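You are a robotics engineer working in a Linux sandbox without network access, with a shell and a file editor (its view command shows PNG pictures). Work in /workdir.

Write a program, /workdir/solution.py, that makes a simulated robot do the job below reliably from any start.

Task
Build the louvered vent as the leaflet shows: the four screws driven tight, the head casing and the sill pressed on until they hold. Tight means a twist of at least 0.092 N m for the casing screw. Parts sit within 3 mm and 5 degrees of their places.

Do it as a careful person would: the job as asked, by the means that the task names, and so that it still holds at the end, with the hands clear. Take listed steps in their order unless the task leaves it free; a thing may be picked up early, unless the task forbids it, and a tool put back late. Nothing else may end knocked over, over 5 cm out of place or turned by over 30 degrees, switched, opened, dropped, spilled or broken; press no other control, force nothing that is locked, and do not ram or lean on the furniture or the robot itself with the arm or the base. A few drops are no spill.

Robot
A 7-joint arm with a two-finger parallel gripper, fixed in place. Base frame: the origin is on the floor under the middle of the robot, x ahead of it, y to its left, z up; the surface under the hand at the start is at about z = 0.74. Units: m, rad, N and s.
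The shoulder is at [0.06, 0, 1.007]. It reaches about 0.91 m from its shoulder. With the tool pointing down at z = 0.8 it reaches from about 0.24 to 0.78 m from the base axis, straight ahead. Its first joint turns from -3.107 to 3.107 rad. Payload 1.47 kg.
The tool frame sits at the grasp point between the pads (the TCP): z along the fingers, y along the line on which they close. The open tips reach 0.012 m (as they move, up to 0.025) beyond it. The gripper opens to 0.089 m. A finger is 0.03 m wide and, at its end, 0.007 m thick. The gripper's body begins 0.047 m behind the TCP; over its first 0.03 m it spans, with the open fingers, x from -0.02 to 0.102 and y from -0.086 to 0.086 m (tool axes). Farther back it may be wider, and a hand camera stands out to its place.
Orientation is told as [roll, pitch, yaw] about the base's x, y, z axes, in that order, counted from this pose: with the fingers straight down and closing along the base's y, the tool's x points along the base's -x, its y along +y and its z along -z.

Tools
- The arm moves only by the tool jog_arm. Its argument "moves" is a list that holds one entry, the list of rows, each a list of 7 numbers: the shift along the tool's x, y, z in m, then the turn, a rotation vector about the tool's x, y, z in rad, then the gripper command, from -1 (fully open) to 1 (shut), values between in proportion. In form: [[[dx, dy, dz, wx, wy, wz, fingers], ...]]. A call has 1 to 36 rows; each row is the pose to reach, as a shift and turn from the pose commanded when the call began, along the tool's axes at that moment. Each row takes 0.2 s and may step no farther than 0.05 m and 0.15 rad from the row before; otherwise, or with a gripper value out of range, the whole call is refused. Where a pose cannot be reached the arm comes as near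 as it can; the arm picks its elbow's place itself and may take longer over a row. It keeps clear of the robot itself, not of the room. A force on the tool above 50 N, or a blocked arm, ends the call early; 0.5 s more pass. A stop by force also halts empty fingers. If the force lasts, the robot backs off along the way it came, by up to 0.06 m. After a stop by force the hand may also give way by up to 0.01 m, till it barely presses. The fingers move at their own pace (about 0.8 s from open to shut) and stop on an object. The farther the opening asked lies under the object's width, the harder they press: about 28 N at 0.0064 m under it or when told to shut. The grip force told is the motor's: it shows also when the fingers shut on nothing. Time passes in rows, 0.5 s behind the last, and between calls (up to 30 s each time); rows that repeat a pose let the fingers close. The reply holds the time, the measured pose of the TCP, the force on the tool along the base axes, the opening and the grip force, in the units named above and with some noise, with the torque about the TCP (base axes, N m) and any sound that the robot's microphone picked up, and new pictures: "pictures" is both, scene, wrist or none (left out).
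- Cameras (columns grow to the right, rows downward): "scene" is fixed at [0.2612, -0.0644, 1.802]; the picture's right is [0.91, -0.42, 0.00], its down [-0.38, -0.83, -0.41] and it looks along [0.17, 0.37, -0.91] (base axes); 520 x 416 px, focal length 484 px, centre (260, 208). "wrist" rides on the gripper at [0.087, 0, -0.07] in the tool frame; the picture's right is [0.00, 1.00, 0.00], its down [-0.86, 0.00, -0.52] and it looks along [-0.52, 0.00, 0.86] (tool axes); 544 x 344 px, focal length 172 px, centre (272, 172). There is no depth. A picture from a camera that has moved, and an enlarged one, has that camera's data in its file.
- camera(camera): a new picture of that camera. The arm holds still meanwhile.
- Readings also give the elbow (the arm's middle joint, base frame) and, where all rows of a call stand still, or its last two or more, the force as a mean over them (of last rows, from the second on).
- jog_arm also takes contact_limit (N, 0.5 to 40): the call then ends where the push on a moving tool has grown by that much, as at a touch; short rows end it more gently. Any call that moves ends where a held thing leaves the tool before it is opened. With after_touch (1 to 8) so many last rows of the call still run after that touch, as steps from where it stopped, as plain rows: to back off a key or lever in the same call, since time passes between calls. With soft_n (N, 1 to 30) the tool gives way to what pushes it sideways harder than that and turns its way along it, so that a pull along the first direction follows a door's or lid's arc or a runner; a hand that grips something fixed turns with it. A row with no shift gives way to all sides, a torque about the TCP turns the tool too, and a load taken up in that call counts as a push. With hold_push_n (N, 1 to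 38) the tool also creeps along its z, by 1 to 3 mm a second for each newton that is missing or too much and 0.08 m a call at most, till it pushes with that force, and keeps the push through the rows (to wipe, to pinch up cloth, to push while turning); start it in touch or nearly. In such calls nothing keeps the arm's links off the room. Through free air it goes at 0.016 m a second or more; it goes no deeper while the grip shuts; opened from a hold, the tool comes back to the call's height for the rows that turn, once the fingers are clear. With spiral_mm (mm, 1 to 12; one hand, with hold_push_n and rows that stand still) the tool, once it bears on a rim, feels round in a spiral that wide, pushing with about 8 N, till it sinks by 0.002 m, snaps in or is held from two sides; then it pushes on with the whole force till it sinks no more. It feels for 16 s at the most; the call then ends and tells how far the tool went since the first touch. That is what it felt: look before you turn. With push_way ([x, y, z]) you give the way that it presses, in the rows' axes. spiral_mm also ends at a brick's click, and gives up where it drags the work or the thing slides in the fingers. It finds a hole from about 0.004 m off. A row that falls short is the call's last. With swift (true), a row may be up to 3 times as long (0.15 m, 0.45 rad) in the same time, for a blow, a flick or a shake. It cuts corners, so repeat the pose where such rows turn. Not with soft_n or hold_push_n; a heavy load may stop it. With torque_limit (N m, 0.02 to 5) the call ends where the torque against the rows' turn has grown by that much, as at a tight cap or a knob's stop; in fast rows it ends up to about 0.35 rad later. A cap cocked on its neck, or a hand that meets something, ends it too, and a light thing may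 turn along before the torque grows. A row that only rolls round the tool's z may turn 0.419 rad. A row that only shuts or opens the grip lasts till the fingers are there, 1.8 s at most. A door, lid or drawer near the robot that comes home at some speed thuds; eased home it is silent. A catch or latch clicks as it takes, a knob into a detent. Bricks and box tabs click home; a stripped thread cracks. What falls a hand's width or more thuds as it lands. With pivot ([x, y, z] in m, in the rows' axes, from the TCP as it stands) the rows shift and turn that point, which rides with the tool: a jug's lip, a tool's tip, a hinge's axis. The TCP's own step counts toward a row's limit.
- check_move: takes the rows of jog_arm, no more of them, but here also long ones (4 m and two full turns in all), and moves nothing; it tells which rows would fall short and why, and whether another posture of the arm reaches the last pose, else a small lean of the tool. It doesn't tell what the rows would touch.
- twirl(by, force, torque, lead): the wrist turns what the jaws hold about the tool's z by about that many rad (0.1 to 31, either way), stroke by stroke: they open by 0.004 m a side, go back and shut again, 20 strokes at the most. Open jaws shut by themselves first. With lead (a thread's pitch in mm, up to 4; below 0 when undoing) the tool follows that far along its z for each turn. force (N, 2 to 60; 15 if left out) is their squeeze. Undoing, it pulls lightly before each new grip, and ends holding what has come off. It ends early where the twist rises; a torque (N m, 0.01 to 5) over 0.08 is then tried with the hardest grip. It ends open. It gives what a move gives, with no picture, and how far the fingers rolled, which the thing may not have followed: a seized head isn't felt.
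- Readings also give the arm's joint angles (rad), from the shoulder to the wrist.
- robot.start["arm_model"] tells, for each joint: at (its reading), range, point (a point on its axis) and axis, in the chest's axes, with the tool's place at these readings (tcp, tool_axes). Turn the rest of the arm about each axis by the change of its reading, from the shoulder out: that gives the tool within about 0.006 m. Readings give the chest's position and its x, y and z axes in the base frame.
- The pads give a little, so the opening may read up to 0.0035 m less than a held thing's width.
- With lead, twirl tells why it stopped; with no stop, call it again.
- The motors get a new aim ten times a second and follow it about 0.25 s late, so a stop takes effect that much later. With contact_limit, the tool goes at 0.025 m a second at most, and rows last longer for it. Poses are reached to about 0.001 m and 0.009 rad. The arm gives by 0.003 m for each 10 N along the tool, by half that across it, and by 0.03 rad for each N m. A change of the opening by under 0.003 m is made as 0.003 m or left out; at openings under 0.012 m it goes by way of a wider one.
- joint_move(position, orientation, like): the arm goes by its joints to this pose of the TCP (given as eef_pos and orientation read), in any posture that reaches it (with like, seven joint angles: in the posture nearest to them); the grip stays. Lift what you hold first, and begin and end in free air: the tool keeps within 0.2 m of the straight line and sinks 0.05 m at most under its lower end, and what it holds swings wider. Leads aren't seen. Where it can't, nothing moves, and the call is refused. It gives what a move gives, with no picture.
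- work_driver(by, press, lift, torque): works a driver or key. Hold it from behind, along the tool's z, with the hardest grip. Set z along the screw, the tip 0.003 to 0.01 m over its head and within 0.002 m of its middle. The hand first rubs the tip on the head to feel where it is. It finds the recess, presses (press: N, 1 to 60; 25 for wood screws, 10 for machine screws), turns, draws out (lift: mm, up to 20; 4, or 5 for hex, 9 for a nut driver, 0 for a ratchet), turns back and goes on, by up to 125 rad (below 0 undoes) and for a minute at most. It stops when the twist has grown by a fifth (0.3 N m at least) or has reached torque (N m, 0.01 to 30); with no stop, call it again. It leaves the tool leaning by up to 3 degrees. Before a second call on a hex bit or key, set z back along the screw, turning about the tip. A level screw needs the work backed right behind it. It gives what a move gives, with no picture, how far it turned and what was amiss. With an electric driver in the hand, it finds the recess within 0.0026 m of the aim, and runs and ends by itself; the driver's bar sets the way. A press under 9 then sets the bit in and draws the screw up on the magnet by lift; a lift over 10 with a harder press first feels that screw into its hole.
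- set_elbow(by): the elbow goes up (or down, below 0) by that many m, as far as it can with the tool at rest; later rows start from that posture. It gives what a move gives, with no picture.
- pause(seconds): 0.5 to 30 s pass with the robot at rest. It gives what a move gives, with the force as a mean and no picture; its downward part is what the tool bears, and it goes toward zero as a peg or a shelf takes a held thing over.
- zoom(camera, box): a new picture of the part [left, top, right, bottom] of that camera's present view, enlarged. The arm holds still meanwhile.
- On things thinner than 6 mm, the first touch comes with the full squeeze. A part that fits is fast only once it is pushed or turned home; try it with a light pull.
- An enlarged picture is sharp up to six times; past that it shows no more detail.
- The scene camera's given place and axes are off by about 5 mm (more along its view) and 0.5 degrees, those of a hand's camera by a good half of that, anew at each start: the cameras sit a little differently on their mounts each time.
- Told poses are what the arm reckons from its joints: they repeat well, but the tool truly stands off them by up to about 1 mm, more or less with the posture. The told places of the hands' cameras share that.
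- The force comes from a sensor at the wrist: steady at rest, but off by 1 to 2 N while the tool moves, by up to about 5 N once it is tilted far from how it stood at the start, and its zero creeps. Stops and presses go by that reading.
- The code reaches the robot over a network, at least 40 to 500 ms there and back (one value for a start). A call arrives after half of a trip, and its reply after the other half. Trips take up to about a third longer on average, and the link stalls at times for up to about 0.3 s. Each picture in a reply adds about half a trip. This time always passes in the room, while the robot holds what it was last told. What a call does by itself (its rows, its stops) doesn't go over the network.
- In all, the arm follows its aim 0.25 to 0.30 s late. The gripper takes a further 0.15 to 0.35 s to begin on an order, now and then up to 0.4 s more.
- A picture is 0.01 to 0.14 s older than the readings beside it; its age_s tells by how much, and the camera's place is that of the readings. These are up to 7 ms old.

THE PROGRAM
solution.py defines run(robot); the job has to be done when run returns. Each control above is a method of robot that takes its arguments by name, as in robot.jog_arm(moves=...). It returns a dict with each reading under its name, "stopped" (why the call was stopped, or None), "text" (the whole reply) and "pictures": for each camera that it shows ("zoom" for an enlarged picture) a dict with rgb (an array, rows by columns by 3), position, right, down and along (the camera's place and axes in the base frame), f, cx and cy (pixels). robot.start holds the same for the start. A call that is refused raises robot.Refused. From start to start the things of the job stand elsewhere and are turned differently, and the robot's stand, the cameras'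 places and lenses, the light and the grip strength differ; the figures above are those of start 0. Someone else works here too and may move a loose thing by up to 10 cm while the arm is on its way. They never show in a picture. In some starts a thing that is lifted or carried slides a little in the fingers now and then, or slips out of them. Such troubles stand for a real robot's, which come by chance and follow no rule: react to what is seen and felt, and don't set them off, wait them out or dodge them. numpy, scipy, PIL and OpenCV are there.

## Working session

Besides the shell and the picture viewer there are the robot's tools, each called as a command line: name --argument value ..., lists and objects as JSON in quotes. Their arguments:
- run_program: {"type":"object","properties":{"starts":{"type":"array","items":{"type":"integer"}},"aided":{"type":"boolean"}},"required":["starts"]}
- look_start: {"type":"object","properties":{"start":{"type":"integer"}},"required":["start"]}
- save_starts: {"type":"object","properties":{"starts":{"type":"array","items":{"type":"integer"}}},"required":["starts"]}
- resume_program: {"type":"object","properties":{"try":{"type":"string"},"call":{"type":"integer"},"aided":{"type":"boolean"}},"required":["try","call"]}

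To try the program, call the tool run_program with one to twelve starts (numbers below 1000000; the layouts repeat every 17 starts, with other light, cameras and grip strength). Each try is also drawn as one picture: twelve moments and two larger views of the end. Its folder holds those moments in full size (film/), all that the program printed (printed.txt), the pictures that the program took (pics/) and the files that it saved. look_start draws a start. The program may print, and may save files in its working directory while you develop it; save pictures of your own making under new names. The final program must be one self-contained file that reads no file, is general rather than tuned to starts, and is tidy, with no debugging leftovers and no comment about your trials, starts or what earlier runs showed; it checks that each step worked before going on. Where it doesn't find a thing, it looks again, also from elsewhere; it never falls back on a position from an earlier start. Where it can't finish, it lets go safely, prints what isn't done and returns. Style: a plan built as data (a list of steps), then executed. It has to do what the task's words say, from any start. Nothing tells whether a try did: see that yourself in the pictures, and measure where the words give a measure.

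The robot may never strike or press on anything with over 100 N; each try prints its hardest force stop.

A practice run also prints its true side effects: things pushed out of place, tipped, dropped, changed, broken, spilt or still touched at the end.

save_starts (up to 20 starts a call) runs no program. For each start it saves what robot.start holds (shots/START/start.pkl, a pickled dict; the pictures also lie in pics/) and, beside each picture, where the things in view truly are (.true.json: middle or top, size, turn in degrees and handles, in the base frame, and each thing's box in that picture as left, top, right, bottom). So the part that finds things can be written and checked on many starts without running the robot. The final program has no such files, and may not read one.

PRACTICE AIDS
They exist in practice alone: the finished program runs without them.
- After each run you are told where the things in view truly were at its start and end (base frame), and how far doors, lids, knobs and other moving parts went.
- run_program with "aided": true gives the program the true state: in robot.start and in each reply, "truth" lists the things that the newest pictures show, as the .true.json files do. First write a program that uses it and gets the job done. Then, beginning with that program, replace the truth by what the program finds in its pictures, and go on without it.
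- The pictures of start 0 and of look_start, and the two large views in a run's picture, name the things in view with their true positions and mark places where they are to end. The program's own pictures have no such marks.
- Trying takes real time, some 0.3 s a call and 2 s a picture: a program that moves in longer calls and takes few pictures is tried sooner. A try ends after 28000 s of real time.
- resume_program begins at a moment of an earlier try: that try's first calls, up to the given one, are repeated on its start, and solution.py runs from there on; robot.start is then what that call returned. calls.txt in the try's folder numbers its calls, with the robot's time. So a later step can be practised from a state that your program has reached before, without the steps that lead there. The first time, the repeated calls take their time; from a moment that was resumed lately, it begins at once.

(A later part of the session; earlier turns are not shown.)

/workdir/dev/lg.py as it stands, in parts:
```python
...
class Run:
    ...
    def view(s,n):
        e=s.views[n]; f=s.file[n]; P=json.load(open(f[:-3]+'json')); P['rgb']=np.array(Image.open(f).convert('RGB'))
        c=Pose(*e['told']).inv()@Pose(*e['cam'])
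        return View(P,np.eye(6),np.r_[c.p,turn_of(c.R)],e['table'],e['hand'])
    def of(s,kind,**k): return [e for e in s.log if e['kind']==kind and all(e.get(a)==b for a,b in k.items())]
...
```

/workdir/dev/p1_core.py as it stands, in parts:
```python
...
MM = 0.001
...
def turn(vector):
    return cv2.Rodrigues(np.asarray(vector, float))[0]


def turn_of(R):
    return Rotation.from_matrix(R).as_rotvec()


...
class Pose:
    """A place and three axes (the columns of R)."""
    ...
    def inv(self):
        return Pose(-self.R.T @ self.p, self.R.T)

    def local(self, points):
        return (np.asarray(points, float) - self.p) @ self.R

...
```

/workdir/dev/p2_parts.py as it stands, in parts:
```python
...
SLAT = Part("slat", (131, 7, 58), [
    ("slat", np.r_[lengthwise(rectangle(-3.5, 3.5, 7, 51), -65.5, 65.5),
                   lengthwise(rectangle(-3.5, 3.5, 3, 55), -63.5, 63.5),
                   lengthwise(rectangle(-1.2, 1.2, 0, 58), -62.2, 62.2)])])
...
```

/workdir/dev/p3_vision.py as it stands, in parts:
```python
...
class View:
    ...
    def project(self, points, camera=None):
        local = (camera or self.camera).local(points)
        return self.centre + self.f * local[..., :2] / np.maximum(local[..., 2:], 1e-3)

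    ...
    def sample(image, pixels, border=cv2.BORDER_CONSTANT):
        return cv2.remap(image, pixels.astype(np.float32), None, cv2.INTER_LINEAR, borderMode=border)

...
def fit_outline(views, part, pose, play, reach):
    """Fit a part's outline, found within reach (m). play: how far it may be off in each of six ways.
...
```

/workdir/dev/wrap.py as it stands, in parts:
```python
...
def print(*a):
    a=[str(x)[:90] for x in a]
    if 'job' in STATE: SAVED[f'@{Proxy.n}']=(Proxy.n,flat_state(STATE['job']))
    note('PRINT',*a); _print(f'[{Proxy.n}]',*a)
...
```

View /workdir/pics/a.png

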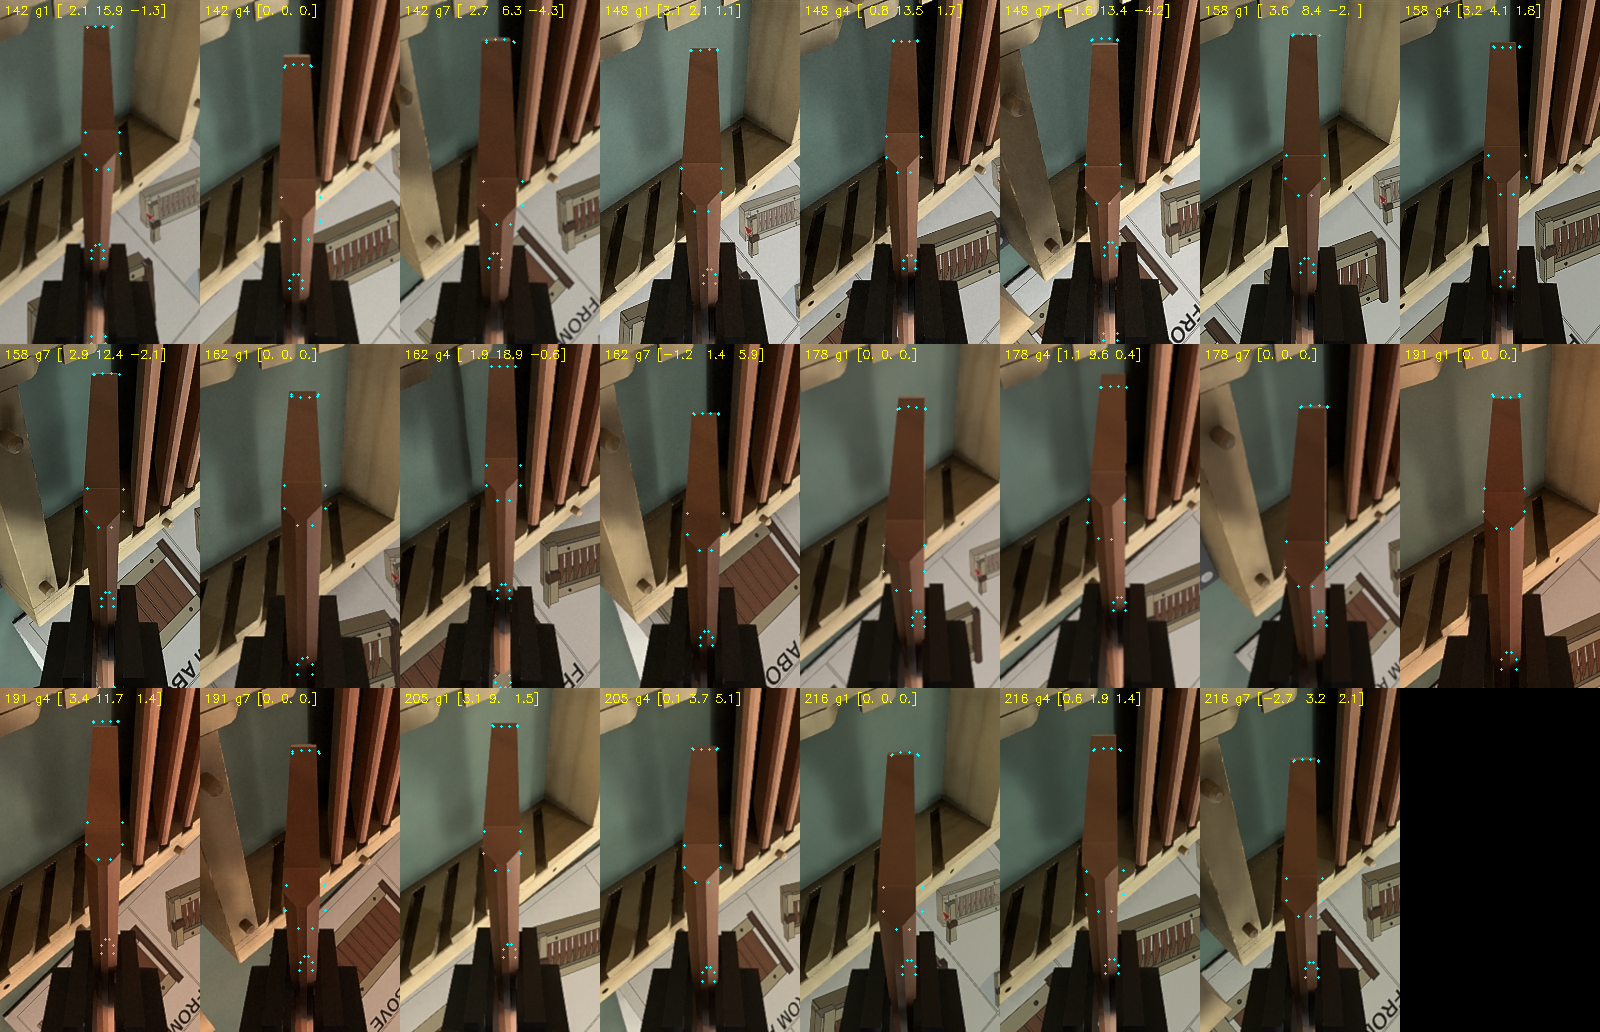

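```bash
cd /workdir/dev; cat > t_edge_d.py <<'EOF'
__name__='x'; exec(open('/workdir/dev/lg.py').read())
D=[]
for d in sorted(glob.glob('/workdir/runs/130_*')):
    r=Run(d.split('/')[-1])
    for e in r.of('edge'):
        e['views']=[r.view(n) for n in e['ns']]; e['run']=d[-3:]; D.append(e)
        e['nom']=Pose(*e['tool'])@Pose(*e['hold']); e['tr']=Pose(*e['tool'])@Pose(*e['true'])
        c=e['tr']@SLAT.middle; t=min([t for t in e['truth'] if 'slat' in t['name']],key=lambda t:np.linalg.norm(c-t['centre']))
        e['t']=t; e['dt']=e['tr'].R.T@(t['centre']-c)*1000
def rel(a,b):
    """b in a: shift of the middle of the lower edge (x,z), turn"""
    d=a.inv()@b; return np.r_[d.p[[0,2]]*1000,np.degrees(turn_of(d.R)[1])]
EOF
cat > t_edge1.py <<'EOF'
exec(open('t_edge_d.py').read())
for e in D:
    t0=time.time()
    fits=[fit_outline(e['views'][:1],SLAT,e['nom']@Pose((0,0,-s*MM)),(8*MM,MM,8*MM,0.02,0.1,0.02),4*MM) for s in (0,8,16)]
    p,sh=max(fits,key=lambda f:f[1])
    print(e['run'],e['groove'],'pert',e['pert'],'truth-true',e['dt'],'fit-true',rel(e['tr'],p),'%.2f'%sh,'truth-fit',p.R.T@(e['t']['centre']-p@SLAT.middle)*1000,'%.1fs'%(time.time()-t0))
EOF
python3 t_edge1.py
```

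```text
142 1 pert [ 2.1 15.9 -1.3] truth-true [ 0.9 -0.8  0.8] fit-true [ 1.8 -1.2 -2.3] 0.67 truth-fit [ 0.3 -0.   2. ] 0.2s
142 2 pert [-1.5 11.2 -7.2] truth-true [-0.7 -1.4  0.2] fit-true [-1.3  0.5 -1.4] 0.81 truth-fit [ 1.3  0.1 -0.4] 0.2s
142 3 pert [ 3.9 18.8 -0.2] truth-true [ 0.2 -0.9  0.8] fit-true [-1.1  2.2 -0.3] 0.61 truth-fit [ 1.4  0.6 -1.4] 0.2s
142 4 pert [0. 0. 0.] truth-true [ 0.7 -0.4 -3.6] fit-true [ 0.8 -4.6 -1.5] 0.84 truth-fit [0.7 0.2 0.9] 0.2s
142 5 pert [0. 0. 0.] truth-true [ 0.5 -0.3 -5.1] fit-true [-66.2 -18.   31.1] 0.38 truth-fit [35.2 -1.3 42. ] 0.2s
142 6 pert [ 2.   3.1 10. ] truth-true [ 0.4 -1.3 -0.4] fit-true [-4.7  4.4  3.9] 0.32 truth-fit [ 3.2 -5.  -4.9] 0.2s
142 7 pert [ 2.7  6.3 -4.3] truth-true [ 0.  -0.8  0.3] fit-true [ 11.  -11.9  -6.5] 0.37 truth-fit [-6.4 -0.  13.5] 0.2s
142 8 pert [3.6 8.6 4.6] truth-true [-0. -1.  1.] fit-true [-0.9 -2.   2.3] 0.37 truth-fit [-0.4  0.1  3. ] 0.2s
142 0 pert [0. 0. 0.] truth-true [ 0.6 -0.8 -5.6] fit-true [  6.7 -13.3 -13.6] 0.55 truth-fit [ 2.5 -2.5  8.1] 0.2s
148 1 pert [3.1 2.1 1.1] truth-true [-0.5  1.8 -1.5] fit-true [ 1.2 -1.1 -1.6] 0.64 truth-fit [-0.9  2.1 -0.3] 0.2s
148 2 pert [-3.4  2.5 -6.7] truth-true [ 0.3  0.5 -1.4] fit-true [ 1.   1.  -2.6] 0.91 truth-fit [ 0.6  0.8 -2.4] 0.2s
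148 3 pert [ 2.  11.5 -3.9] truth-true [ 0.9  1.3 -0.6] fit-true [ 1.4  1.2 -1.6] 0.85 truth-fit [ 0.2  1.6 -1.9] 0.2s
148 4 pert [ 0.8 13.5  1.7] truth-true [-0.2  1.  -1.9] fit-true [ 12.4  -7.8 -23.8] 0.52 truth-fit [2.6 0.5 8. ] 0.2s
148 5 pert [0. 0. 0.] truth-true [-0.   1.  -1.5] fit-true [ 0.4  1.2 -0.8] 0.68 truth-fit [-0.1  1.1 -2.6] 0.1s
148 6 pert [ 0.4 11.9 -0.2] truth-true [ 1.   0.5 -0.6] fit-true [ 1.1  2.2 -2.6] 0.66 truth-fit [ 1.1  1.4 -2.8] 0.2s
148 7 pert [-1.6 13.4 -4.2] truth-true [ 1.8  1.8 -0.4] fit-true [ 0.9  4.4 -3. ] 0.87 truth-fit [ 2.2  2.2 -4.9] 0.2s
148 8 pert [ 0.8 11.  -8.4] truth-true [ 2.   1.3 -0.4] fit-true [ 3.   4.8 -6.4] 0.58 truth-fit [ 1.7  1.9 -5.3] 0.2s
148 0 pert [ -1.4   6.4 -10. ] truth-true [-0.   1.3 -0.6] fit-true [ -1.5  24.5 -26.1] 0.78 truth-fit [  3.    0.2 -26.1] 0.2s
158 1 pert [ 3.6  8.4 -2. ] truth-true [-0.4 -0.3 -0.2] fit-true [ 2.6 -2.1 -2.3] 0.59 truth-fit [-1.7  0.3  2. ] 0.2s
158 2 pert [0. 0. 0.] truth-true [-0.1  0.1 -6.3] fit-true [-0.4 -5.3  0.1] 0.53 truth-fit [ 0.3  0.8 -1. ] 0.2s
158 3 pert [0. 0. 0.] truth-true [-0.3  0.5 -1.1] fit-true [ 0.3 -0.3 -0.5] 0.70 truth-fit [-0.4  0.6 -0.8] 0.2s
158 4 pert [3.2 4.1 1.8] truth-true [ 0.4 -0.2 -4.4] fit-true [ 1.1 -0.6 -3.7] 0.59 truth-fit [ 0.9  0.9 -3.8] 0.2s
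158 5 pert [ 3.4 10.4 -0.4] truth-true [ 0.2 -0.6  0.2] fit-true [ 0.9  1.2 -1.4] 0.46 truth-fit [ 0.  -0.2 -1. ] 0.2s
158 6 pert [-3.6  2.   1.5] truth-true [-0.5  0.1 -6.7] fit-true [-3.  -1.2  1. ] 0.09 truth-fit [ 2.1  0.7 -5.4] 0.2s
158 7 pert [ 2.9 12.4 -2.1] truth-true [-0.2  0.8 -0.6] fit-true [ 0.5  0.4 -1.2] 0.44 truth-fit [-0.  1. -1.] 0.2s
158 8 pert [2.2 7.2 1.5] truth-true [-0.2  0.1 -1.8] fit-true [ 14.1 -55.2  15. ] 0.57 truth-fit [-35.2  -2.1  46.9] 0.2s
158 0 pert [0. 0. 0.] truth-true [ 0.1 -0.  -0.2] fit-true [ -5.2  28.6 -20. ] 0.31 truth-fit [  5.   -0.4 -30.6] 0.2s
162 1 pert [0. 0. 0.] truth-true [-0.9  0.5 -0.1] fit-true [-1.2  2.4 -1. ] 0.69 truth-fit [ 0.7  0.6 -2.5] 0.2s
162 2 pert [-1.7  7.7 -6.9] truth-true [-0.2  0.5  0.7] fit-true [ 0.9  3.8 -4.2] 0.20 truth-fit [ 0.9  0.4 -3.2] 0.2s
162 3 pert [0. 0. 0.] truth-true [-0.2  0.6  0. ] fit-true [-1.   1.6 -1.2] 0.63 truth-fit [ 1.4  0.8 -1.6] 0.1s
162 4 pert [ 1.9 18.9 -0.6] truth-true [-0.   0.5 -4.5] fit-true [-0.4 -5.8  1.3] 0.73 truth-fit [-0.4  1.2  1.4] 0.2s
162 5 pert [ -3.   18.  -15.3] truth-true [-0.9  0.6 -6. ] fit-true [ 1.  -0.9 -6.7] 0.59 truth-fit [ 0.9  0.9 -5.1] 0.2s
162 6 pert [ 1.9  2.  -0.9] truth-true [0.2 0.5 0.2] fit-true [ 1.  -0.7 -0.9] 0.11 truth-fit [-0.3  0.7  0.9] 0.1s
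162 7 pert [-1.2  1.4  5.9] truth-true [-0.2  0.4 -0.2] fit-true [-2.3 -0.5  3.8] 0.34 truth-fit [0.2 0.8 0.3] 0.2s
162 8 pert [ 3.9 11.4  3.2] truth-true [ 1.4  0.3 -3.3] fit-true [ 0.2 -2.6  0.5] 0.56 truth-fit [ 1.   0.9 -0.7] 0.2s
162 0 pert [ 0.2 18.6 -9.4] truth-true [ 0.4 -0.1 -0.7] fit-true [ 2.  -0.2 -2.4] 0.40 truth-fit [-0.4  0.3 -0.4] 0.2s
178 1 pert [0. 0. 0.] truth-true [-0.2 -0.4 -4.8] fit-true [-0.4  0.  -4.4] 0.74 truth-fit [ 2.1 -0.2 -4.9] 0.2s
178 2 pert [0. 0. 0.] truth-true [-0.4 -0.5 -0.1] fit-true [-1.7  3.   0.2] 0.81 truth-fit [ 1.3 -0.2 -3.1] 0.2s
178 3 pert [0. 0. 0.] truth-true [-0.6  0.   0.3] fit-true [-0.9  2.9 -1.2] 0.81 truth-fit [ 0.9  0.1 -2.6] 0.2s
178 4 pert [1.1 9.6 0.4] truth-true [-0.3  0.3 -6.9] fit-true [-0.8 -3.2 -2.2] 0.82 truth-fit [ 1.4  0.9 -3.7] 0.2s
178 5 pert [0. 0. 0.] truth-true [-0.4  0.5 -4.1] fit-true [-0.6 -1.1 -1.3] 0.69 truth-fit [ 0.7  0.7 -3. ] 0.1s
178 6 pert [ 3.2 11.  -5.9] truth-true [-0.2 -0.2 -0.1] fit-true [  5.3   1.1 -10.1] 0.44 truth-fit [-0.6  0.8 -0.6] 0.2s
178 7 pert [0. 0. 0.] truth-true [ 0.2  0.2 -0. ] fit-true [-1.4  3.2 -0.1] 0.31 truth-fit [ 1.6  0.4 -3.2] 0.1s
178 8 pert [ 3.5  3.4 -0.4] truth-true [ 0.2 -0.1  0.6] fit-true [ 0.9  5.5 -4.9] 0.57 truth-fit [ 1.4  0.4 -5. ] 0.2s
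178 0 pert [0. 0. 0.] truth-true [ 0.7  0.2 -4.7] fit-true [  1.8 -10.6   1.3] 0.74 truth-fit [-1.9  2.   5.8] 0.2s
191 1 pert [0. 0. 0.] truth-true [ 1.7 -0.3  0.6] fit-true [ 2.1 -0.1 -1.8] 0.67 truth-fit [ 0.5 -0.4  0.7] 0.2s
191 2 pert [ 2.2  6.8 -6. ] truth-true [0.8 0.1 1.2] fit-true [ 1.2  2.7 -1.9] 0.77 truth-fit [ 0.5  0.3 -1.5] 0.2s
191 3 pert [3.7 2.7 6.3] truth-true [0.7 0.1 1.2] fit-true [  7.1 -13.   -8.8] 0.59 truth-fit [ 0.1 -3.9 14.6] 0.2s
191 4 pert [ 3.4 11.7  1.4] truth-true [ 1.6 -0.3  0.9] fit-true [  3.6   7.6 -10.3] 0.75 truth-fit [ 2.   0.2 -6.7] 0.2s
191 5 pert [-2.7  4.2  1. ] truth-true [ 2.  -0.5  0.3] fit-true [-0.5  2.9  1.4] 0.24 truth-fit [ 1.9 -0.1 -2.6] 0.1s
191 6 pert [0. 0. 0.] truth-true [ 1.7 -0.7  0.6] fit-true [-0.6  3.2  0.1] 0.28 truth-fit [ 2.2 -0.3 -2.6] 0.2s
191 7 pert [0. 0. 0.] truth-true [ 1.4 -0.2 -4.7] fit-true [ 0.3 -2.5 -0.9] 0.25 truth-fit [ 1.5  0.3 -2.2] 0.2s
191 8 pert [ 0.7 15.4  1. ] truth-true [1.4 0.2 1.5] fit-true [-1.7  5.7  1.5] 0.43 truth-fit [ 2.3  2.4 -4.1] 0.2s
191 0 pert [ 3.8 18.   2.5] truth-true [-1.3 -0.3  1.6] fit-true [-11.   25.5  -0.1] 0.54 truth-fit [  9.7   1.1 -24. ] 0.2s
205 1 pert [3.1 9.  1.5] truth-true [-0.7 -0.3  0.6] fit-true [-0.3  1.5 -1.7] 0.68 truth-fit [ 0.5  1.4 -0.8] 0.2s
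205 2 pert [-2.8 12.  -0.8] truth-true [-1.4 -1.   1.3] fit-true [-0.7 -0.2 -0.5] 0.66 truth-fit [-0.5 -0.6  1.4] 0.2s
205 3 pert [-3.   7.6 -7.2] truth-true [-0.4 -0.5  0.5] fit-true [ 0.2  0.1 -1.8] 0.90 truth-fit [ 0.3 -0.3  0.3] 0.2s
205 4 pert [0.1 3.7 5.1] truth-true [-0.8 -0.2  1.6] fit-true [ 10.3  -5.9 -20.3] 0.52 truth-fit [ 2.2 -1.3  9.1] 0.2s
205 5 pert [0. 0. 0.] truth-true [-0.5 -0.3  1.5] fit-true [-0.4 -0.4 -0.2] 0.43 truth-fit [ 0.  -0.2  1.9] 0.1s
205 6 pert [-2.2 14.3  1.9] truth-true [-0.2 -1.1  1.1] fit-true [-1.8 -0.4  2.6] 0.39 truth-fit [ 0.2 -0.8  1.6] 0.2s
216 1 pert [0. 0. 0.] truth-true [ 0.  -0.3 -0.3] fit-true [ 0.3 -0.8 -0. ] 0.20 truth-fit [-0.3  0.4  0.5] 0.2s
216 2 pert [ 3.9 14.  -0. ] truth-true [-0.3 -0.1 -0.9] fit-true [ 3.6  1.6 -8.1] 0.65 truth-fit [-0.2  0.5 -2.2] 0.2s
216 3 pert [2.  0.7 3.1] truth-true [-0.7 -0.  -0.4] fit-true [-0.3  0.7 -0.4] 0.69 truth-fit [-0.3  1.1 -1. ] 0.2s
216 4 pert [0.6 1.9 1.4] truth-true [-0.7  0.7 -7.1] fit-true [ 1.2 -5.7 -3.7] 0.58 truth-fit [-0.1  1.9 -1.3] 0.2s
216 5 pert [-2.6  8.4  2.1] truth-true [-0.2  0.2  0.3] fit-true [-2.   1.8  1.1] 0.47 truth-fit [ 1.2  1.1 -1.5] 0.2s
216 6 pert [0. 0. 0.] truth-true [-0.5 -0.3  0.2] fit-true [-1.   1.   0.1] 0.24 truth-fit [ 0.5  0.6 -0.7] 0.2s
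216 7 pert [-2.7  3.2  2.1] truth-true [-0.4  0.2 -0.4] fit-true [-2.5  1.3  1.6] 0.21 truth-fit [ 1.3  0.7 -1.7] 0.2s
216 8 pert [-4.   6.   7.4] truth-true [ 0.4  0.8 -0.5] fit-true [-3.6  1.9  4.9] 0.34 truth-fit [ 1.7  1.3 -2.2] 0.2s
216 0 pert [-2.7 15.8  0.2] truth-true [-0.4  0.5 -0.7] fit-true [ 6.4 -9.8 -3. ] 0.62 truth-fit [-4.8  5.1  9.1] 0.2s
```

```bash
cd /workdir/dev; cat > t_edge2.py <<'EOF'
exec(open('t_edge_d.py').read())
from scipy.optimize import differential_evolution
import os
P=lambda k,d: float(os.environ.get(k,d))
def strokes(*lines):
    return np.vstack([np.linspace(a,b,n+2)[1:-1] for a,b,n in lines])*MM
SIDES=strokes(((65.5,3.5,7),(65.5,3.5,51),20),((63.5,3.5,55),(62.2,1.2,58),5),((63.5,3.5,55),(28,3.5,55),12))
SIDES=np.r_[SIDES,SIDES*(1,-1,1)]
CROSS_=strokes(((64.5,-3.5,5),(64.5,3.5,5),8),((65.5,-3.5,51),(65.5,3.5,51),6))
def ridges(self,across):
    blur=(P('SB',0.8),2.0) if across else (2.0,P('SB',0.8))
    g=np.linalg.norm(np.gradient(cv2.GaussianBlur(np.float32(self.rgb),(0,0),blur[0],sigmaY=blur[1]),axis=across),axis=-1)
    return g/(cv2.dilate(g,np.ones((1,7) if across else (7,1)))+P('G0',2))
def edge_on(self,pose):
    side=np.sign(pose.local(self.camera.p)[0]); pivot=np.array([0,0,0.045])
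    maps=[ridges(self,1),ridges(self,0)]; pts=[SIDES*(side,1,1),CROSS_*(side,1,1)]
    play=np.array([4*MM,MM,12*MM,0.02,0.12,0.015]); mid=np.array([0,0,-5*MM,0,0,0])
    def clarity(c):
        R=Rotation.from_rotvec(c[:,3:]).as_matrix()
        v=[self.sample(m,self.project(pose@((p-pivot)@R.transpose(0,2,1)+pivot+c[:,None,:3]))) for m,p in zip(maps,pts)]
        return np.hstack(v).mean(1)
    def cost(a):
        a=np.atleast_2d(a.T); return P('PR',0.01)*(a**2).sum(1)-clarity(a*play+mid)
    r=differential_evolution(cost,[(-2,2)]*6,vectorized=True,updating='deferred',popsize=int(P('POP',60)),maxiter=int(P('IT',150)),tol=0.002,seed=0,polish=False,strategy=os.environ.get('ST','randtobest1bin'),recombination=0.9)
    c=r.x*play+mid
    return pose@Pose(pivot+c[:3],turn(c[3:]))@Pose(-pivot),clarity(c[None])[0],r.nit
E=[]
for e in D:
    t0=time.time()
    p,sh,nit=edge_on(e['views'][int(P('V',0))],e['nom']); e['fit']=p
    tf=p.R.T@(e['t']['centre']-p@SLAT.middle)*1000; E.append(np.r_[rel(e['tr'],p),tf,sh])
    if P('Q',0)==0 or abs(tf[2])>3 or abs(E[-1][2])>2.5: print(e['run'],e['groove'],'pert',e['pert'],'truth-true',e['dt'],'fit-true',rel(e['tr'],p),'%.2f'%sh,'truth-fit',tf,'%.1fs'%(time.time()-t0),nit)
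E=np.array(E); np.set_printoptions(precision=2); print('median',np.median(E,0),'mad',1.48*np.median(abs(E-np.median(E,0)),0),'std',E.std(0),'min',E[:,-1].min())
EOF
python3 t_edge2.py
```

```text
142 1 pert [ 2.1 15.9 -1.3] truth-true [ 0.9 -0.8  0.8] fit-true [-0.  -1.1  0.2] 0.85 truth-fit [0.8 0.4 1.9] 0.2s 47
142 2 pert [-1.5 11.2 -7.2] truth-true [-0.7 -1.4  0.2] fit-true [-1.1  0.7 -1.2] 0.81 truth-fit [ 1.  -0.5 -0.6] 0.2s 53
142 3 pert [ 3.9 18.8 -0.2] truth-true [ 0.2 -0.9  0.8] fit-true [-0.8  0.6 -0.2] 0.82 truth-fit [ 1.1 -0.1  0.2] 0.2s 50
142 4 pert [0. 0. 0.] truth-true [ 0.7 -0.4 -3.6] fit-true [-1.4 -3.9  0.3] 0.83 truth-fit [2.  0.2 0.2] 0.3s 57
142 5 pert [0. 0. 0.] truth-true [ 0.5 -0.3 -5.1] fit-true [-1.6 -5.6  0.2] 0.81 truth-fit [2.  0.7 0.5] 0.2s 47
142 6 pert [ 2.   3.1 10. ] truth-true [ 0.4 -1.3 -0.4] fit-true [-0.8 -1.1  0.2] 0.80 truth-fit [ 1.  -0.1  0.7] 0.2s 50
142 7 pert [ 2.7  6.3 -4.3] truth-true [ 0.  -0.8  0.3] fit-true [-0.   1.4 -1.2] 0.82 truth-fit [ 0.6  0.1 -1.1] 0.2s 50
142 8 pert [3.6 8.6 4.6] truth-true [-0. -1.  1.] fit-true [-1.   0.7 -0.1] 0.76 truth-fit [1.  0.2 0.3] 0.2s 50
142 0 pert [0. 0. 0.] truth-true [ 0.6 -0.8 -5.6] fit-true [-0.8 -6.6  0.2] 0.78 truth-fit [ 1.3 -0.1  1. ] 0.2s 47
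148 1 pert [3.1 2.1 1.1] truth-true [-0.5  1.8 -1.5] fit-true [-0.1 -0.2 -0.5] 0.86 truth-fit [-0.2  2.4 -1.3] 0.3s 55
148 2 pert [-3.4  2.5 -6.7] truth-true [ 0.3  0.5 -1.4] fit-true [ 0.7  1.1 -1.9] 0.84 truth-fit [ 0.5  1.7 -2.5] 0.3s 66
148 3 pert [ 2.  11.5 -3.9] truth-true [ 0.9  1.3 -0.6] fit-true [ 1.3  1.2 -1.2] 0.85 truth-fit [ 0.1  2.  -1.9] 0.3s 55
148 4 pert [ 0.8 13.5  1.7] truth-true [-0.2  1.  -1.9] fit-true [ 0.4 -0.2 -0.7] 0.82 truth-fit [-0.3  1.7 -1.7] 0.3s 56
148 5 pert [0. 0. 0.] truth-true [-0.   1.  -1.5] fit-true [ 1.1  1.1 -1.5] 0.83 truth-fit [-0.4  2.  -2.6] 0.3s 54
148 6 pert [ 0.4 11.9 -0.2] truth-true [ 1.   0.5 -0.6] fit-true [ 1.   0.3 -0.8] 0.82 truth-fit [ 0.4  1.5 -0.9] 0.2s 49
148 7 pert [-1.6 13.4 -4.2] truth-true [ 1.8  1.8 -0.4] fit-true [ 1.7  1.5 -1.4] 0.84 truth-fit [ 0.8  2.4 -1.9] 0.3s 67
148 8 pert [ 0.8 11.  -8.4] truth-true [ 2.   1.3 -0.4] fit-true [ 1.9  1.8 -1.7] 0.81 truth-fit [ 0.9  1.8 -2.2] 0.3s 61
148 0 pert [ -1.4   6.4 -10. ] truth-true [-0.   1.3 -0.6] fit-true [ 0.7  1.6 -1.7] 0.79 truth-fit [-0.   2.3 -2.2] 0.3s 62
158 1 pert [ 3.6  8.4 -2. ] truth-true [-0.4 -0.3 -0.2] fit-true [-0.  -0.5  0.1] 0.85 truth-fit [-0.4  0.3  0.2] 0.3s 58
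158 2 pert [0. 0. 0.] truth-true [-0.1  0.1 -6.3] fit-true [ 0.3 -5.9  0. ] 0.80 truth-fit [-0.3  0.4 -0.5] 0.2s 49
158 3 pert [0. 0. 0.] truth-true [-0.3  0.5 -1.1] fit-true [ 0.2  0.6 -0.9] 0.82 truth-fit [-0.1  0.7 -1.7] 0.3s 55
158 4 pert [3.2 4.1 1.8] truth-true [ 0.4 -0.2 -4.4] fit-true [ 0.3 -3.7  0.3] 0.81 truth-fit [-0.   0.7 -0.7] 0.3s 53
158 5 pert [ 3.4 10.4 -0.4] truth-true [ 0.2 -0.6  0.2] fit-true [ 0.4  0.6 -0.4] 0.81 truth-fit [-0.1 -0.1 -0.4] 0.3s 53
158 6 pert [-3.6  2.   1.5] truth-true [-0.5  0.1 -6.7] fit-true [-0.3 -5.   0.5] 0.79 truth-fit [-0.4  0.7 -1.7] 0.2s 53
158 7 pert [ 2.9 12.4 -2.1] truth-true [-0.2  0.8 -0.6] fit-true [ 0.2  0.5 -0.5] 0.83 truth-fit [-0.1  1.2 -1.1] 0.3s 60
158 8 pert [2.2 7.2 1.5] truth-true [-0.2  0.1 -1.8] fit-true [ 0.2 -1.   0.1] 0.85 truth-fit [-0.4  0.6 -0.8] 0.3s 59
158 0 pert [0. 0. 0.] truth-true [ 0.1 -0.  -0.2] fit-true [ 0.2 -0.6  0.4] 0.78 truth-fit [-0.4  0.4  0.5] 0.2s 53
162 1 pert [0. 0. 0.] truth-true [-0.9  0.5 -0.1] fit-true [-0.7 -1.3  0.2] 0.80 truth-fit [-0.3  1.1  1.2] 0.2s 47
162 2 pert [-1.7  7.7 -6.9] truth-true [-0.2  0.5  0.7] fit-true [-0.2  2.7 -1.3] 0.80 truth-fit [ 0.6  0.6 -2.1] 0.3s 64
162 3 pert [0. 0. 0.] truth-true [-0.2  0.6  0. ] fit-true [-0.6  1.  -0.8] 0.79 truth-fit [ 0.8  1.  -1. ] 0.3s 55
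162 4 pert [ 1.9 18.9 -0.6] truth-true [-0.   0.5 -4.5] fit-true [-1.4 -3.6  1.2] 0.81 truth-fit [ 0.8  0.8 -0.9] 0.2s 50
162 5 pert [ -3.   18.  -15.3] truth-true [-0.9  0.6 -6. ] fit-true [ 0.8 -2.1 -1.8] 0.71 truth-fit [-0.9  0.7 -3.8] 0.3s 63
162 6 pert [ 1.9  2.  -0.9] truth-true [0.2 0.5 0.2] fit-true [ 0.2  1.3 -1.1] 0.81 truth-fit [ 0.5  0.9 -1.1] 0.3s 56
162 7 pert [-1.2  1.4  5.9] truth-true [-0.2  0.4 -0.2] fit-true [-0.4  0.   0. ] 0.79 truth-fit [ 0.3  1.  -0.2] 0.2s 48
162 8 pert [ 3.9 11.4  3.2] truth-true [ 1.4  0.3 -3.3] fit-true [ 0.5 -4.3  0.5] 0.80 truth-fit [0.6 0.5 1. ] 0.2s 46
162 0 pert [ 0.2 18.6 -9.4] truth-true [ 0.4 -0.1 -0.7] fit-true [ 0.9  0.5 -0.8] 0.81 truth-fit [-0.1  0.5 -1.1] 0.2s 55
178 1 pert [0. 0. 0.] truth-true [-0.2 -0.4 -4.8] fit-true [ 0.3 -4.9 -0.7] 0.78 truth-fit [-0.1 -0.7  0.1] 0.2s 51
178 2 pert [0. 0. 0.] truth-true [-0.4 -0.5 -0.1] fit-true [-0.1  3.  -1.7] 0.77 truth-fit [ 0.6 -0.2 -3.1] 0.3s 55
178 3 pert [0. 0. 0.] truth-true [-0.6  0.   0.3] fit-true [ 0.   2.2 -1.7] 0.81 truth-fit [ 0.2  0.3 -1.9] 0.2s 52
178 4 pert [1.1 9.6 0.4] truth-true [-0.3  0.3 -6.9] fit-true [-0.1 -6.4 -1. ] 0.78 truth-fit [ 0.3  0.4 -0.5] 0.2s 52
178 5 pert [0. 0. 0.] truth-true [-0.4  0.5 -4.1] fit-true [-0.2 -1.8 -1.2] 0.82 truth-fit [ 0.4  0.8 -2.3] 0.2s 54
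178 6 pert [ 3.2 11.  -5.9] truth-true [-0.2 -0.2 -0.1] fit-true [-0.   0.2 -0.8] 0.80 truth-fit [ 0.1  0.4 -0.3] 0.3s 62
178 7 pert [0. 0. 0.] truth-true [ 0.2  0.2 -0. ] fit-true [ 0.   2.4 -1.5] 0.81 truth-fit [ 0.8  0.7 -2.4] 0.3s 56
178 8 pert [ 3.5  3.4 -0.4] truth-true [ 0.2 -0.1  0.6] fit-true [-0.   2.6 -1.2] 0.81 truth-fit [ 0.8 -0.  -2. ] 0.2s 49
178 0 pert [0. 0. 0.] truth-true [ 0.7  0.2 -4.7] fit-true [-0.4 -2.8 -0.4] 0.78 truth-fit [ 1.2  0.5 -1.8] 0.2s 46
191 1 pert [0. 0. 0.] truth-true [ 1.7 -0.3  0.6] fit-true [ 0.8  0.1 -0.1] 0.83 truth-fit [ 1.  -0.1  0.6] 0.2s 54
191 2 pert [ 2.2  6.8 -6. ] truth-true [0.8 0.1 1.2] fit-true [ 0.7  0.8 -0.1] 0.80 truth-fit [0.1 0.5 0.4] 0.3s 55
191 3 pert [3.7 2.7 6.3] truth-true [0.7 0.1 1.2] fit-true [0.3 0.4 0.4] 0.81 truth-fit [0.2 0.3 0.7] 0.2s 47
191 4 pert [ 3.4 11.7  1.4] truth-true [ 1.6 -0.3  0.9] fit-true [ 0.6  1.3 -0.1] 0.78 truth-fit [ 1.1 -0.1 -0.4] 0.2s 45
191 5 pert [-2.7  4.2  1. ] truth-true [ 2.  -0.5  0.3] fit-true [ 1.1  1.5 -0.4] 0.80 truth-fit [ 1.1  0.1 -1.2] 0.2s 49
191 6 pert [0. 0. 0.] truth-true [ 1.7 -0.7  0.6] fit-true [ 1.7  1.9 -1.5] 0.81 truth-fit [ 0.7 -0.  -1.3] 0.2s 50
191 7 pert [0. 0. 0.] truth-true [ 1.4 -0.2 -4.7] fit-true [ 0.6 -5.6  0.4] 0.81 truth-fit [0.6 0.4 0.9] 0.3s 55
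191 8 pert [ 0.7 15.4  1. ] truth-true [1.4 0.2 1.5] fit-true [1.7 0.4 0.1] 0.78 truth-fit [-0.4  0.5  1.1] 0.2s 46
191 0 pert [ 3.8 18.   2.5] truth-true [-1.3 -0.3  1.6] fit-true [-1.2  0.   0.2] 0.73 truth-fit [-0.3  0.2  1.5] 0.2s 46
205 1 pert [3.1 9.  1.5] truth-true [-0.7 -0.3  0.6] fit-true [-0.3 -0.3 -0.5] 0.84 truth-fit [-0.1 -0.1  0.9] 0.2s 51
205 2 pert [-2.8 12.  -0.8] truth-true [-1.4 -1.   1.3] fit-true [-0.9  1.9 -1.1] 0.81 truth-fit [ 0.  -1.  -0.6] 0.2s 52
205 3 pert [-3.   7.6 -7.2] truth-true [-0.4 -0.5  0.5] fit-true [-0.6  1.3 -1.4] 0.81 truth-fit [ 0.9 -0.6 -0.8] 0.2s 51
205 4 pert [0.1 3.7 5.1] truth-true [-0.8 -0.2  1.6] fit-true [-1.3  1.8 -0.4] 0.82 truth-fit [ 0.6 -0.3 -0.2] 0.2s 51
205 5 pert [0. 0. 0.] truth-true [-0.5 -0.3  1.5] fit-true [-0.7  1.5 -1.1] 0.82 truth-fit [ 0.8 -0.5 -0. ] 0.3s 57
205 6 pert [-2.2 14.3  1.9] truth-true [-0.2 -1.1  1.1] fit-true [-0.5  0.8 -0.5] 0.81 truth-fit [ 0.5 -0.9  0.4] 0.2s 53
216 1 pert [0. 0. 0.] truth-true [ 0.  -0.3 -0.3] fit-true [ 0.2  1.5 -1.2] 0.79 truth-fit [ 0.4  0.4 -1.8] 0.2s 46
216 2 pert [ 3.9 14.  -0. ] truth-true [-0.3 -0.1 -0.9] fit-true [ 0.1  0.3 -0.5] 0.81 truth-fit [-0.2  0.8 -1.2] 0.2s 51
216 3 pert [2.  0.7 3.1] truth-true [-0.7 -0.  -0.4] fit-true [-0.1  1.  -0.6] 0.82 truth-fit [-0.4  1.  -1.4] 0.2s 48
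216 4 pert [0.6 1.9 1.4] truth-true [-0.7  0.7 -7.1] fit-true [-0.2 -5.7 -1. ] 0.82 truth-fit [ 0.   1.6 -1.3] 0.2s 47
216 5 pert [-2.6  8.4  2.1] truth-true [-0.2  0.2  0.3] fit-true [-0.5  2.1 -1. ] 0.81 truth-fit [ 0.8  0.9 -1.8] 0.2s 47
216 6 pert [0. 0. 0.] truth-true [-0.5 -0.3  0.2] fit-true [-0.5  2.1 -1.3] 0.82 truth-fit [ 0.7  0.6 -1.9] 0.2s 51
216 7 pert [-2.7  3.2  2.1] truth-true [-0.4  0.2 -0.4] fit-true [-0.4  1.8 -1.3] 0.81 truth-fit [ 0.5  1.1 -2.2] 0.2s 51
216 8 pert [-4.   6.   7.4] truth-true [ 0.4  0.8 -0.5] fit-true [ 0.1  0.5 -0.4] 0.79 truth-fit [ 0.5  1.5 -1. ] 0.3s 61
216 0 pert [-2.7 15.8  0.2] truth-true [-0.4  0.5 -0.7] fit-true [ 0.3 -1.  -0.2] 0.78 truth-fit [-0.6  1.5  0.4] 0.2s 51
median [-0.01  0.46 -0.52  0.43  0.5  -0.9   0.81] mad [0.73 1.58 0.96 0.66 0.72 1.42 0.02] std [0.76 2.49 0.71 0.59 0.76 1.2  0.03] min 0.7054594159126282
```

```bash
cd /workdir/dev; sed -i 's/^SIDES=np.r_\[SIDES,SIDES\*(1,-1,1)\]/SIDES[:,1]*=P("HW",3.5)\/3.5; SIDES=np.r_[SIDES,SIDES*(1,-1,1)]/; s/((65.5,-3.5,51),(65.5,3.5,51),6))/((65.5,-3.5,P("CZ",51)),(65.5,3.5,P("CZ",51)),6))/' t_edge2.py; for o in "V=1" "HW=3.54" "HW=3.54 V=1" "CZ=51.3" "CZ=50.7" "PR=0.02" "POP=30"; do (echo "$o: $(env Q=1 $o python3 t_edge2.py | tail -4)") & done; wait
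```

```text
PR=0.02: 
CZ=51.3: 
POP=30: 162 5 pert [ -3.   18.  -15.3] truth-true [-0.9  0.6 -6. ] fit-true [ 0.8 -2.2 -1.8] 0.71 truth-fit [-1.   0.7 -3.7] 0.4s 60
median [ 0.02  0.38 -0.51  0.44  0.46 -0.86  0.81] mad [0.75 1.63 0.96 0.69 0.69 1.6  0.02] std [0.82 2.44 0.71 0.59 0.75 1.27 0.03] min 0.705687940120697
CZ=50.7: 162 5 pert [ -3.   18.  -15.3] truth-true [-0.9  0.6 -6. ] fit-true [ 1.1 -2.4 -1.6] 0.69 truth-fit [-1.3  0.8 -3.6] 0.9s 65
178 2 pert [0. 0. 0.] truth-true [-0.4 -0.5 -0.1] fit-true [-0.1  3.5 -2.2] 0.77 truth-fit [ 0.7 -0.2 -3.6] 0.5s 51
median [-0.01  0.23 -0.33  0.37  0.5  -0.64  0.8 ] mad [0.71 1.45 0.68 0.69 0.66 1.17 0.02] std [0.79 2.38 0.65 0.62 0.75 1.17 0.03] min 0.6885878443717957
HW=3.54: 162 5 pert [ -3.   18.  -15.3] truth-true [-0.9  0.6 -6. ] fit-true [ 1.  -2.5 -1.6] 0.71 truth-fit [-1.2  0.9 -3.4] 0.7s 58
median [ 0.24 -0.23 -0.28 -0.    0.54  0.06  0.81] mad [0.76 1.31 0.87 0.69 0.7  1.5  0.02] std [0.81 2.48 0.7  0.6  0.76 1.28 0.03] min 0.7073246240615845
HW=3.54 V=1: 148 0 pert [ -1.4   6.4 -10. ] truth-true [-0.   1.3 -0.6] fit-true [ 2.9  0.1 -4.9] 0.57 truth-fit [-0.5  1.3 -0.6] 0.8s 57
162 1 pert [0. 0. 0.] truth-true [-0.9  0.5 -0.1] fit-true [-0.6 -3.1  1. ] 0.64 truth-fit [-0.9  0.8  3. ] 0.7s 56
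162 5 pert [ -3.   18.  -15.3] truth-true [-0.9  0.6 -6. ] fit-true [ 1.1 -2.7 -1.6] 0.69 truth-fit [-1.3  1.1 -3.2] 0.6s 66
median [ 0.25 -0.73 -0.16 -0.04  0.46  0.45  0.76] mad [0.86 1.26 0.81 0.47 0.71 1.37 0.08] std [0.87 2.51 0.9  0.55 0.72 1.26 0.07] min 0.5659202337265015
V=1: 148 0 pert [ -1.4   6.4 -10. ] truth-true [-0.   1.3 -0.6] fit-true [ 2.7  0.7 -5.2] 0.56 truth-fit [-0.2  1.4 -1.1] 0.8s 60
median [ 0.11  0.2  -0.37  0.21  0.47 -0.42  0.75] mad [0.8  1.15 0.7  0.66 0.68 1.33 0.08] std [0.87 2.49 0.88 0.57 0.72 1.11 0.07] min 0.5621482729911804
```

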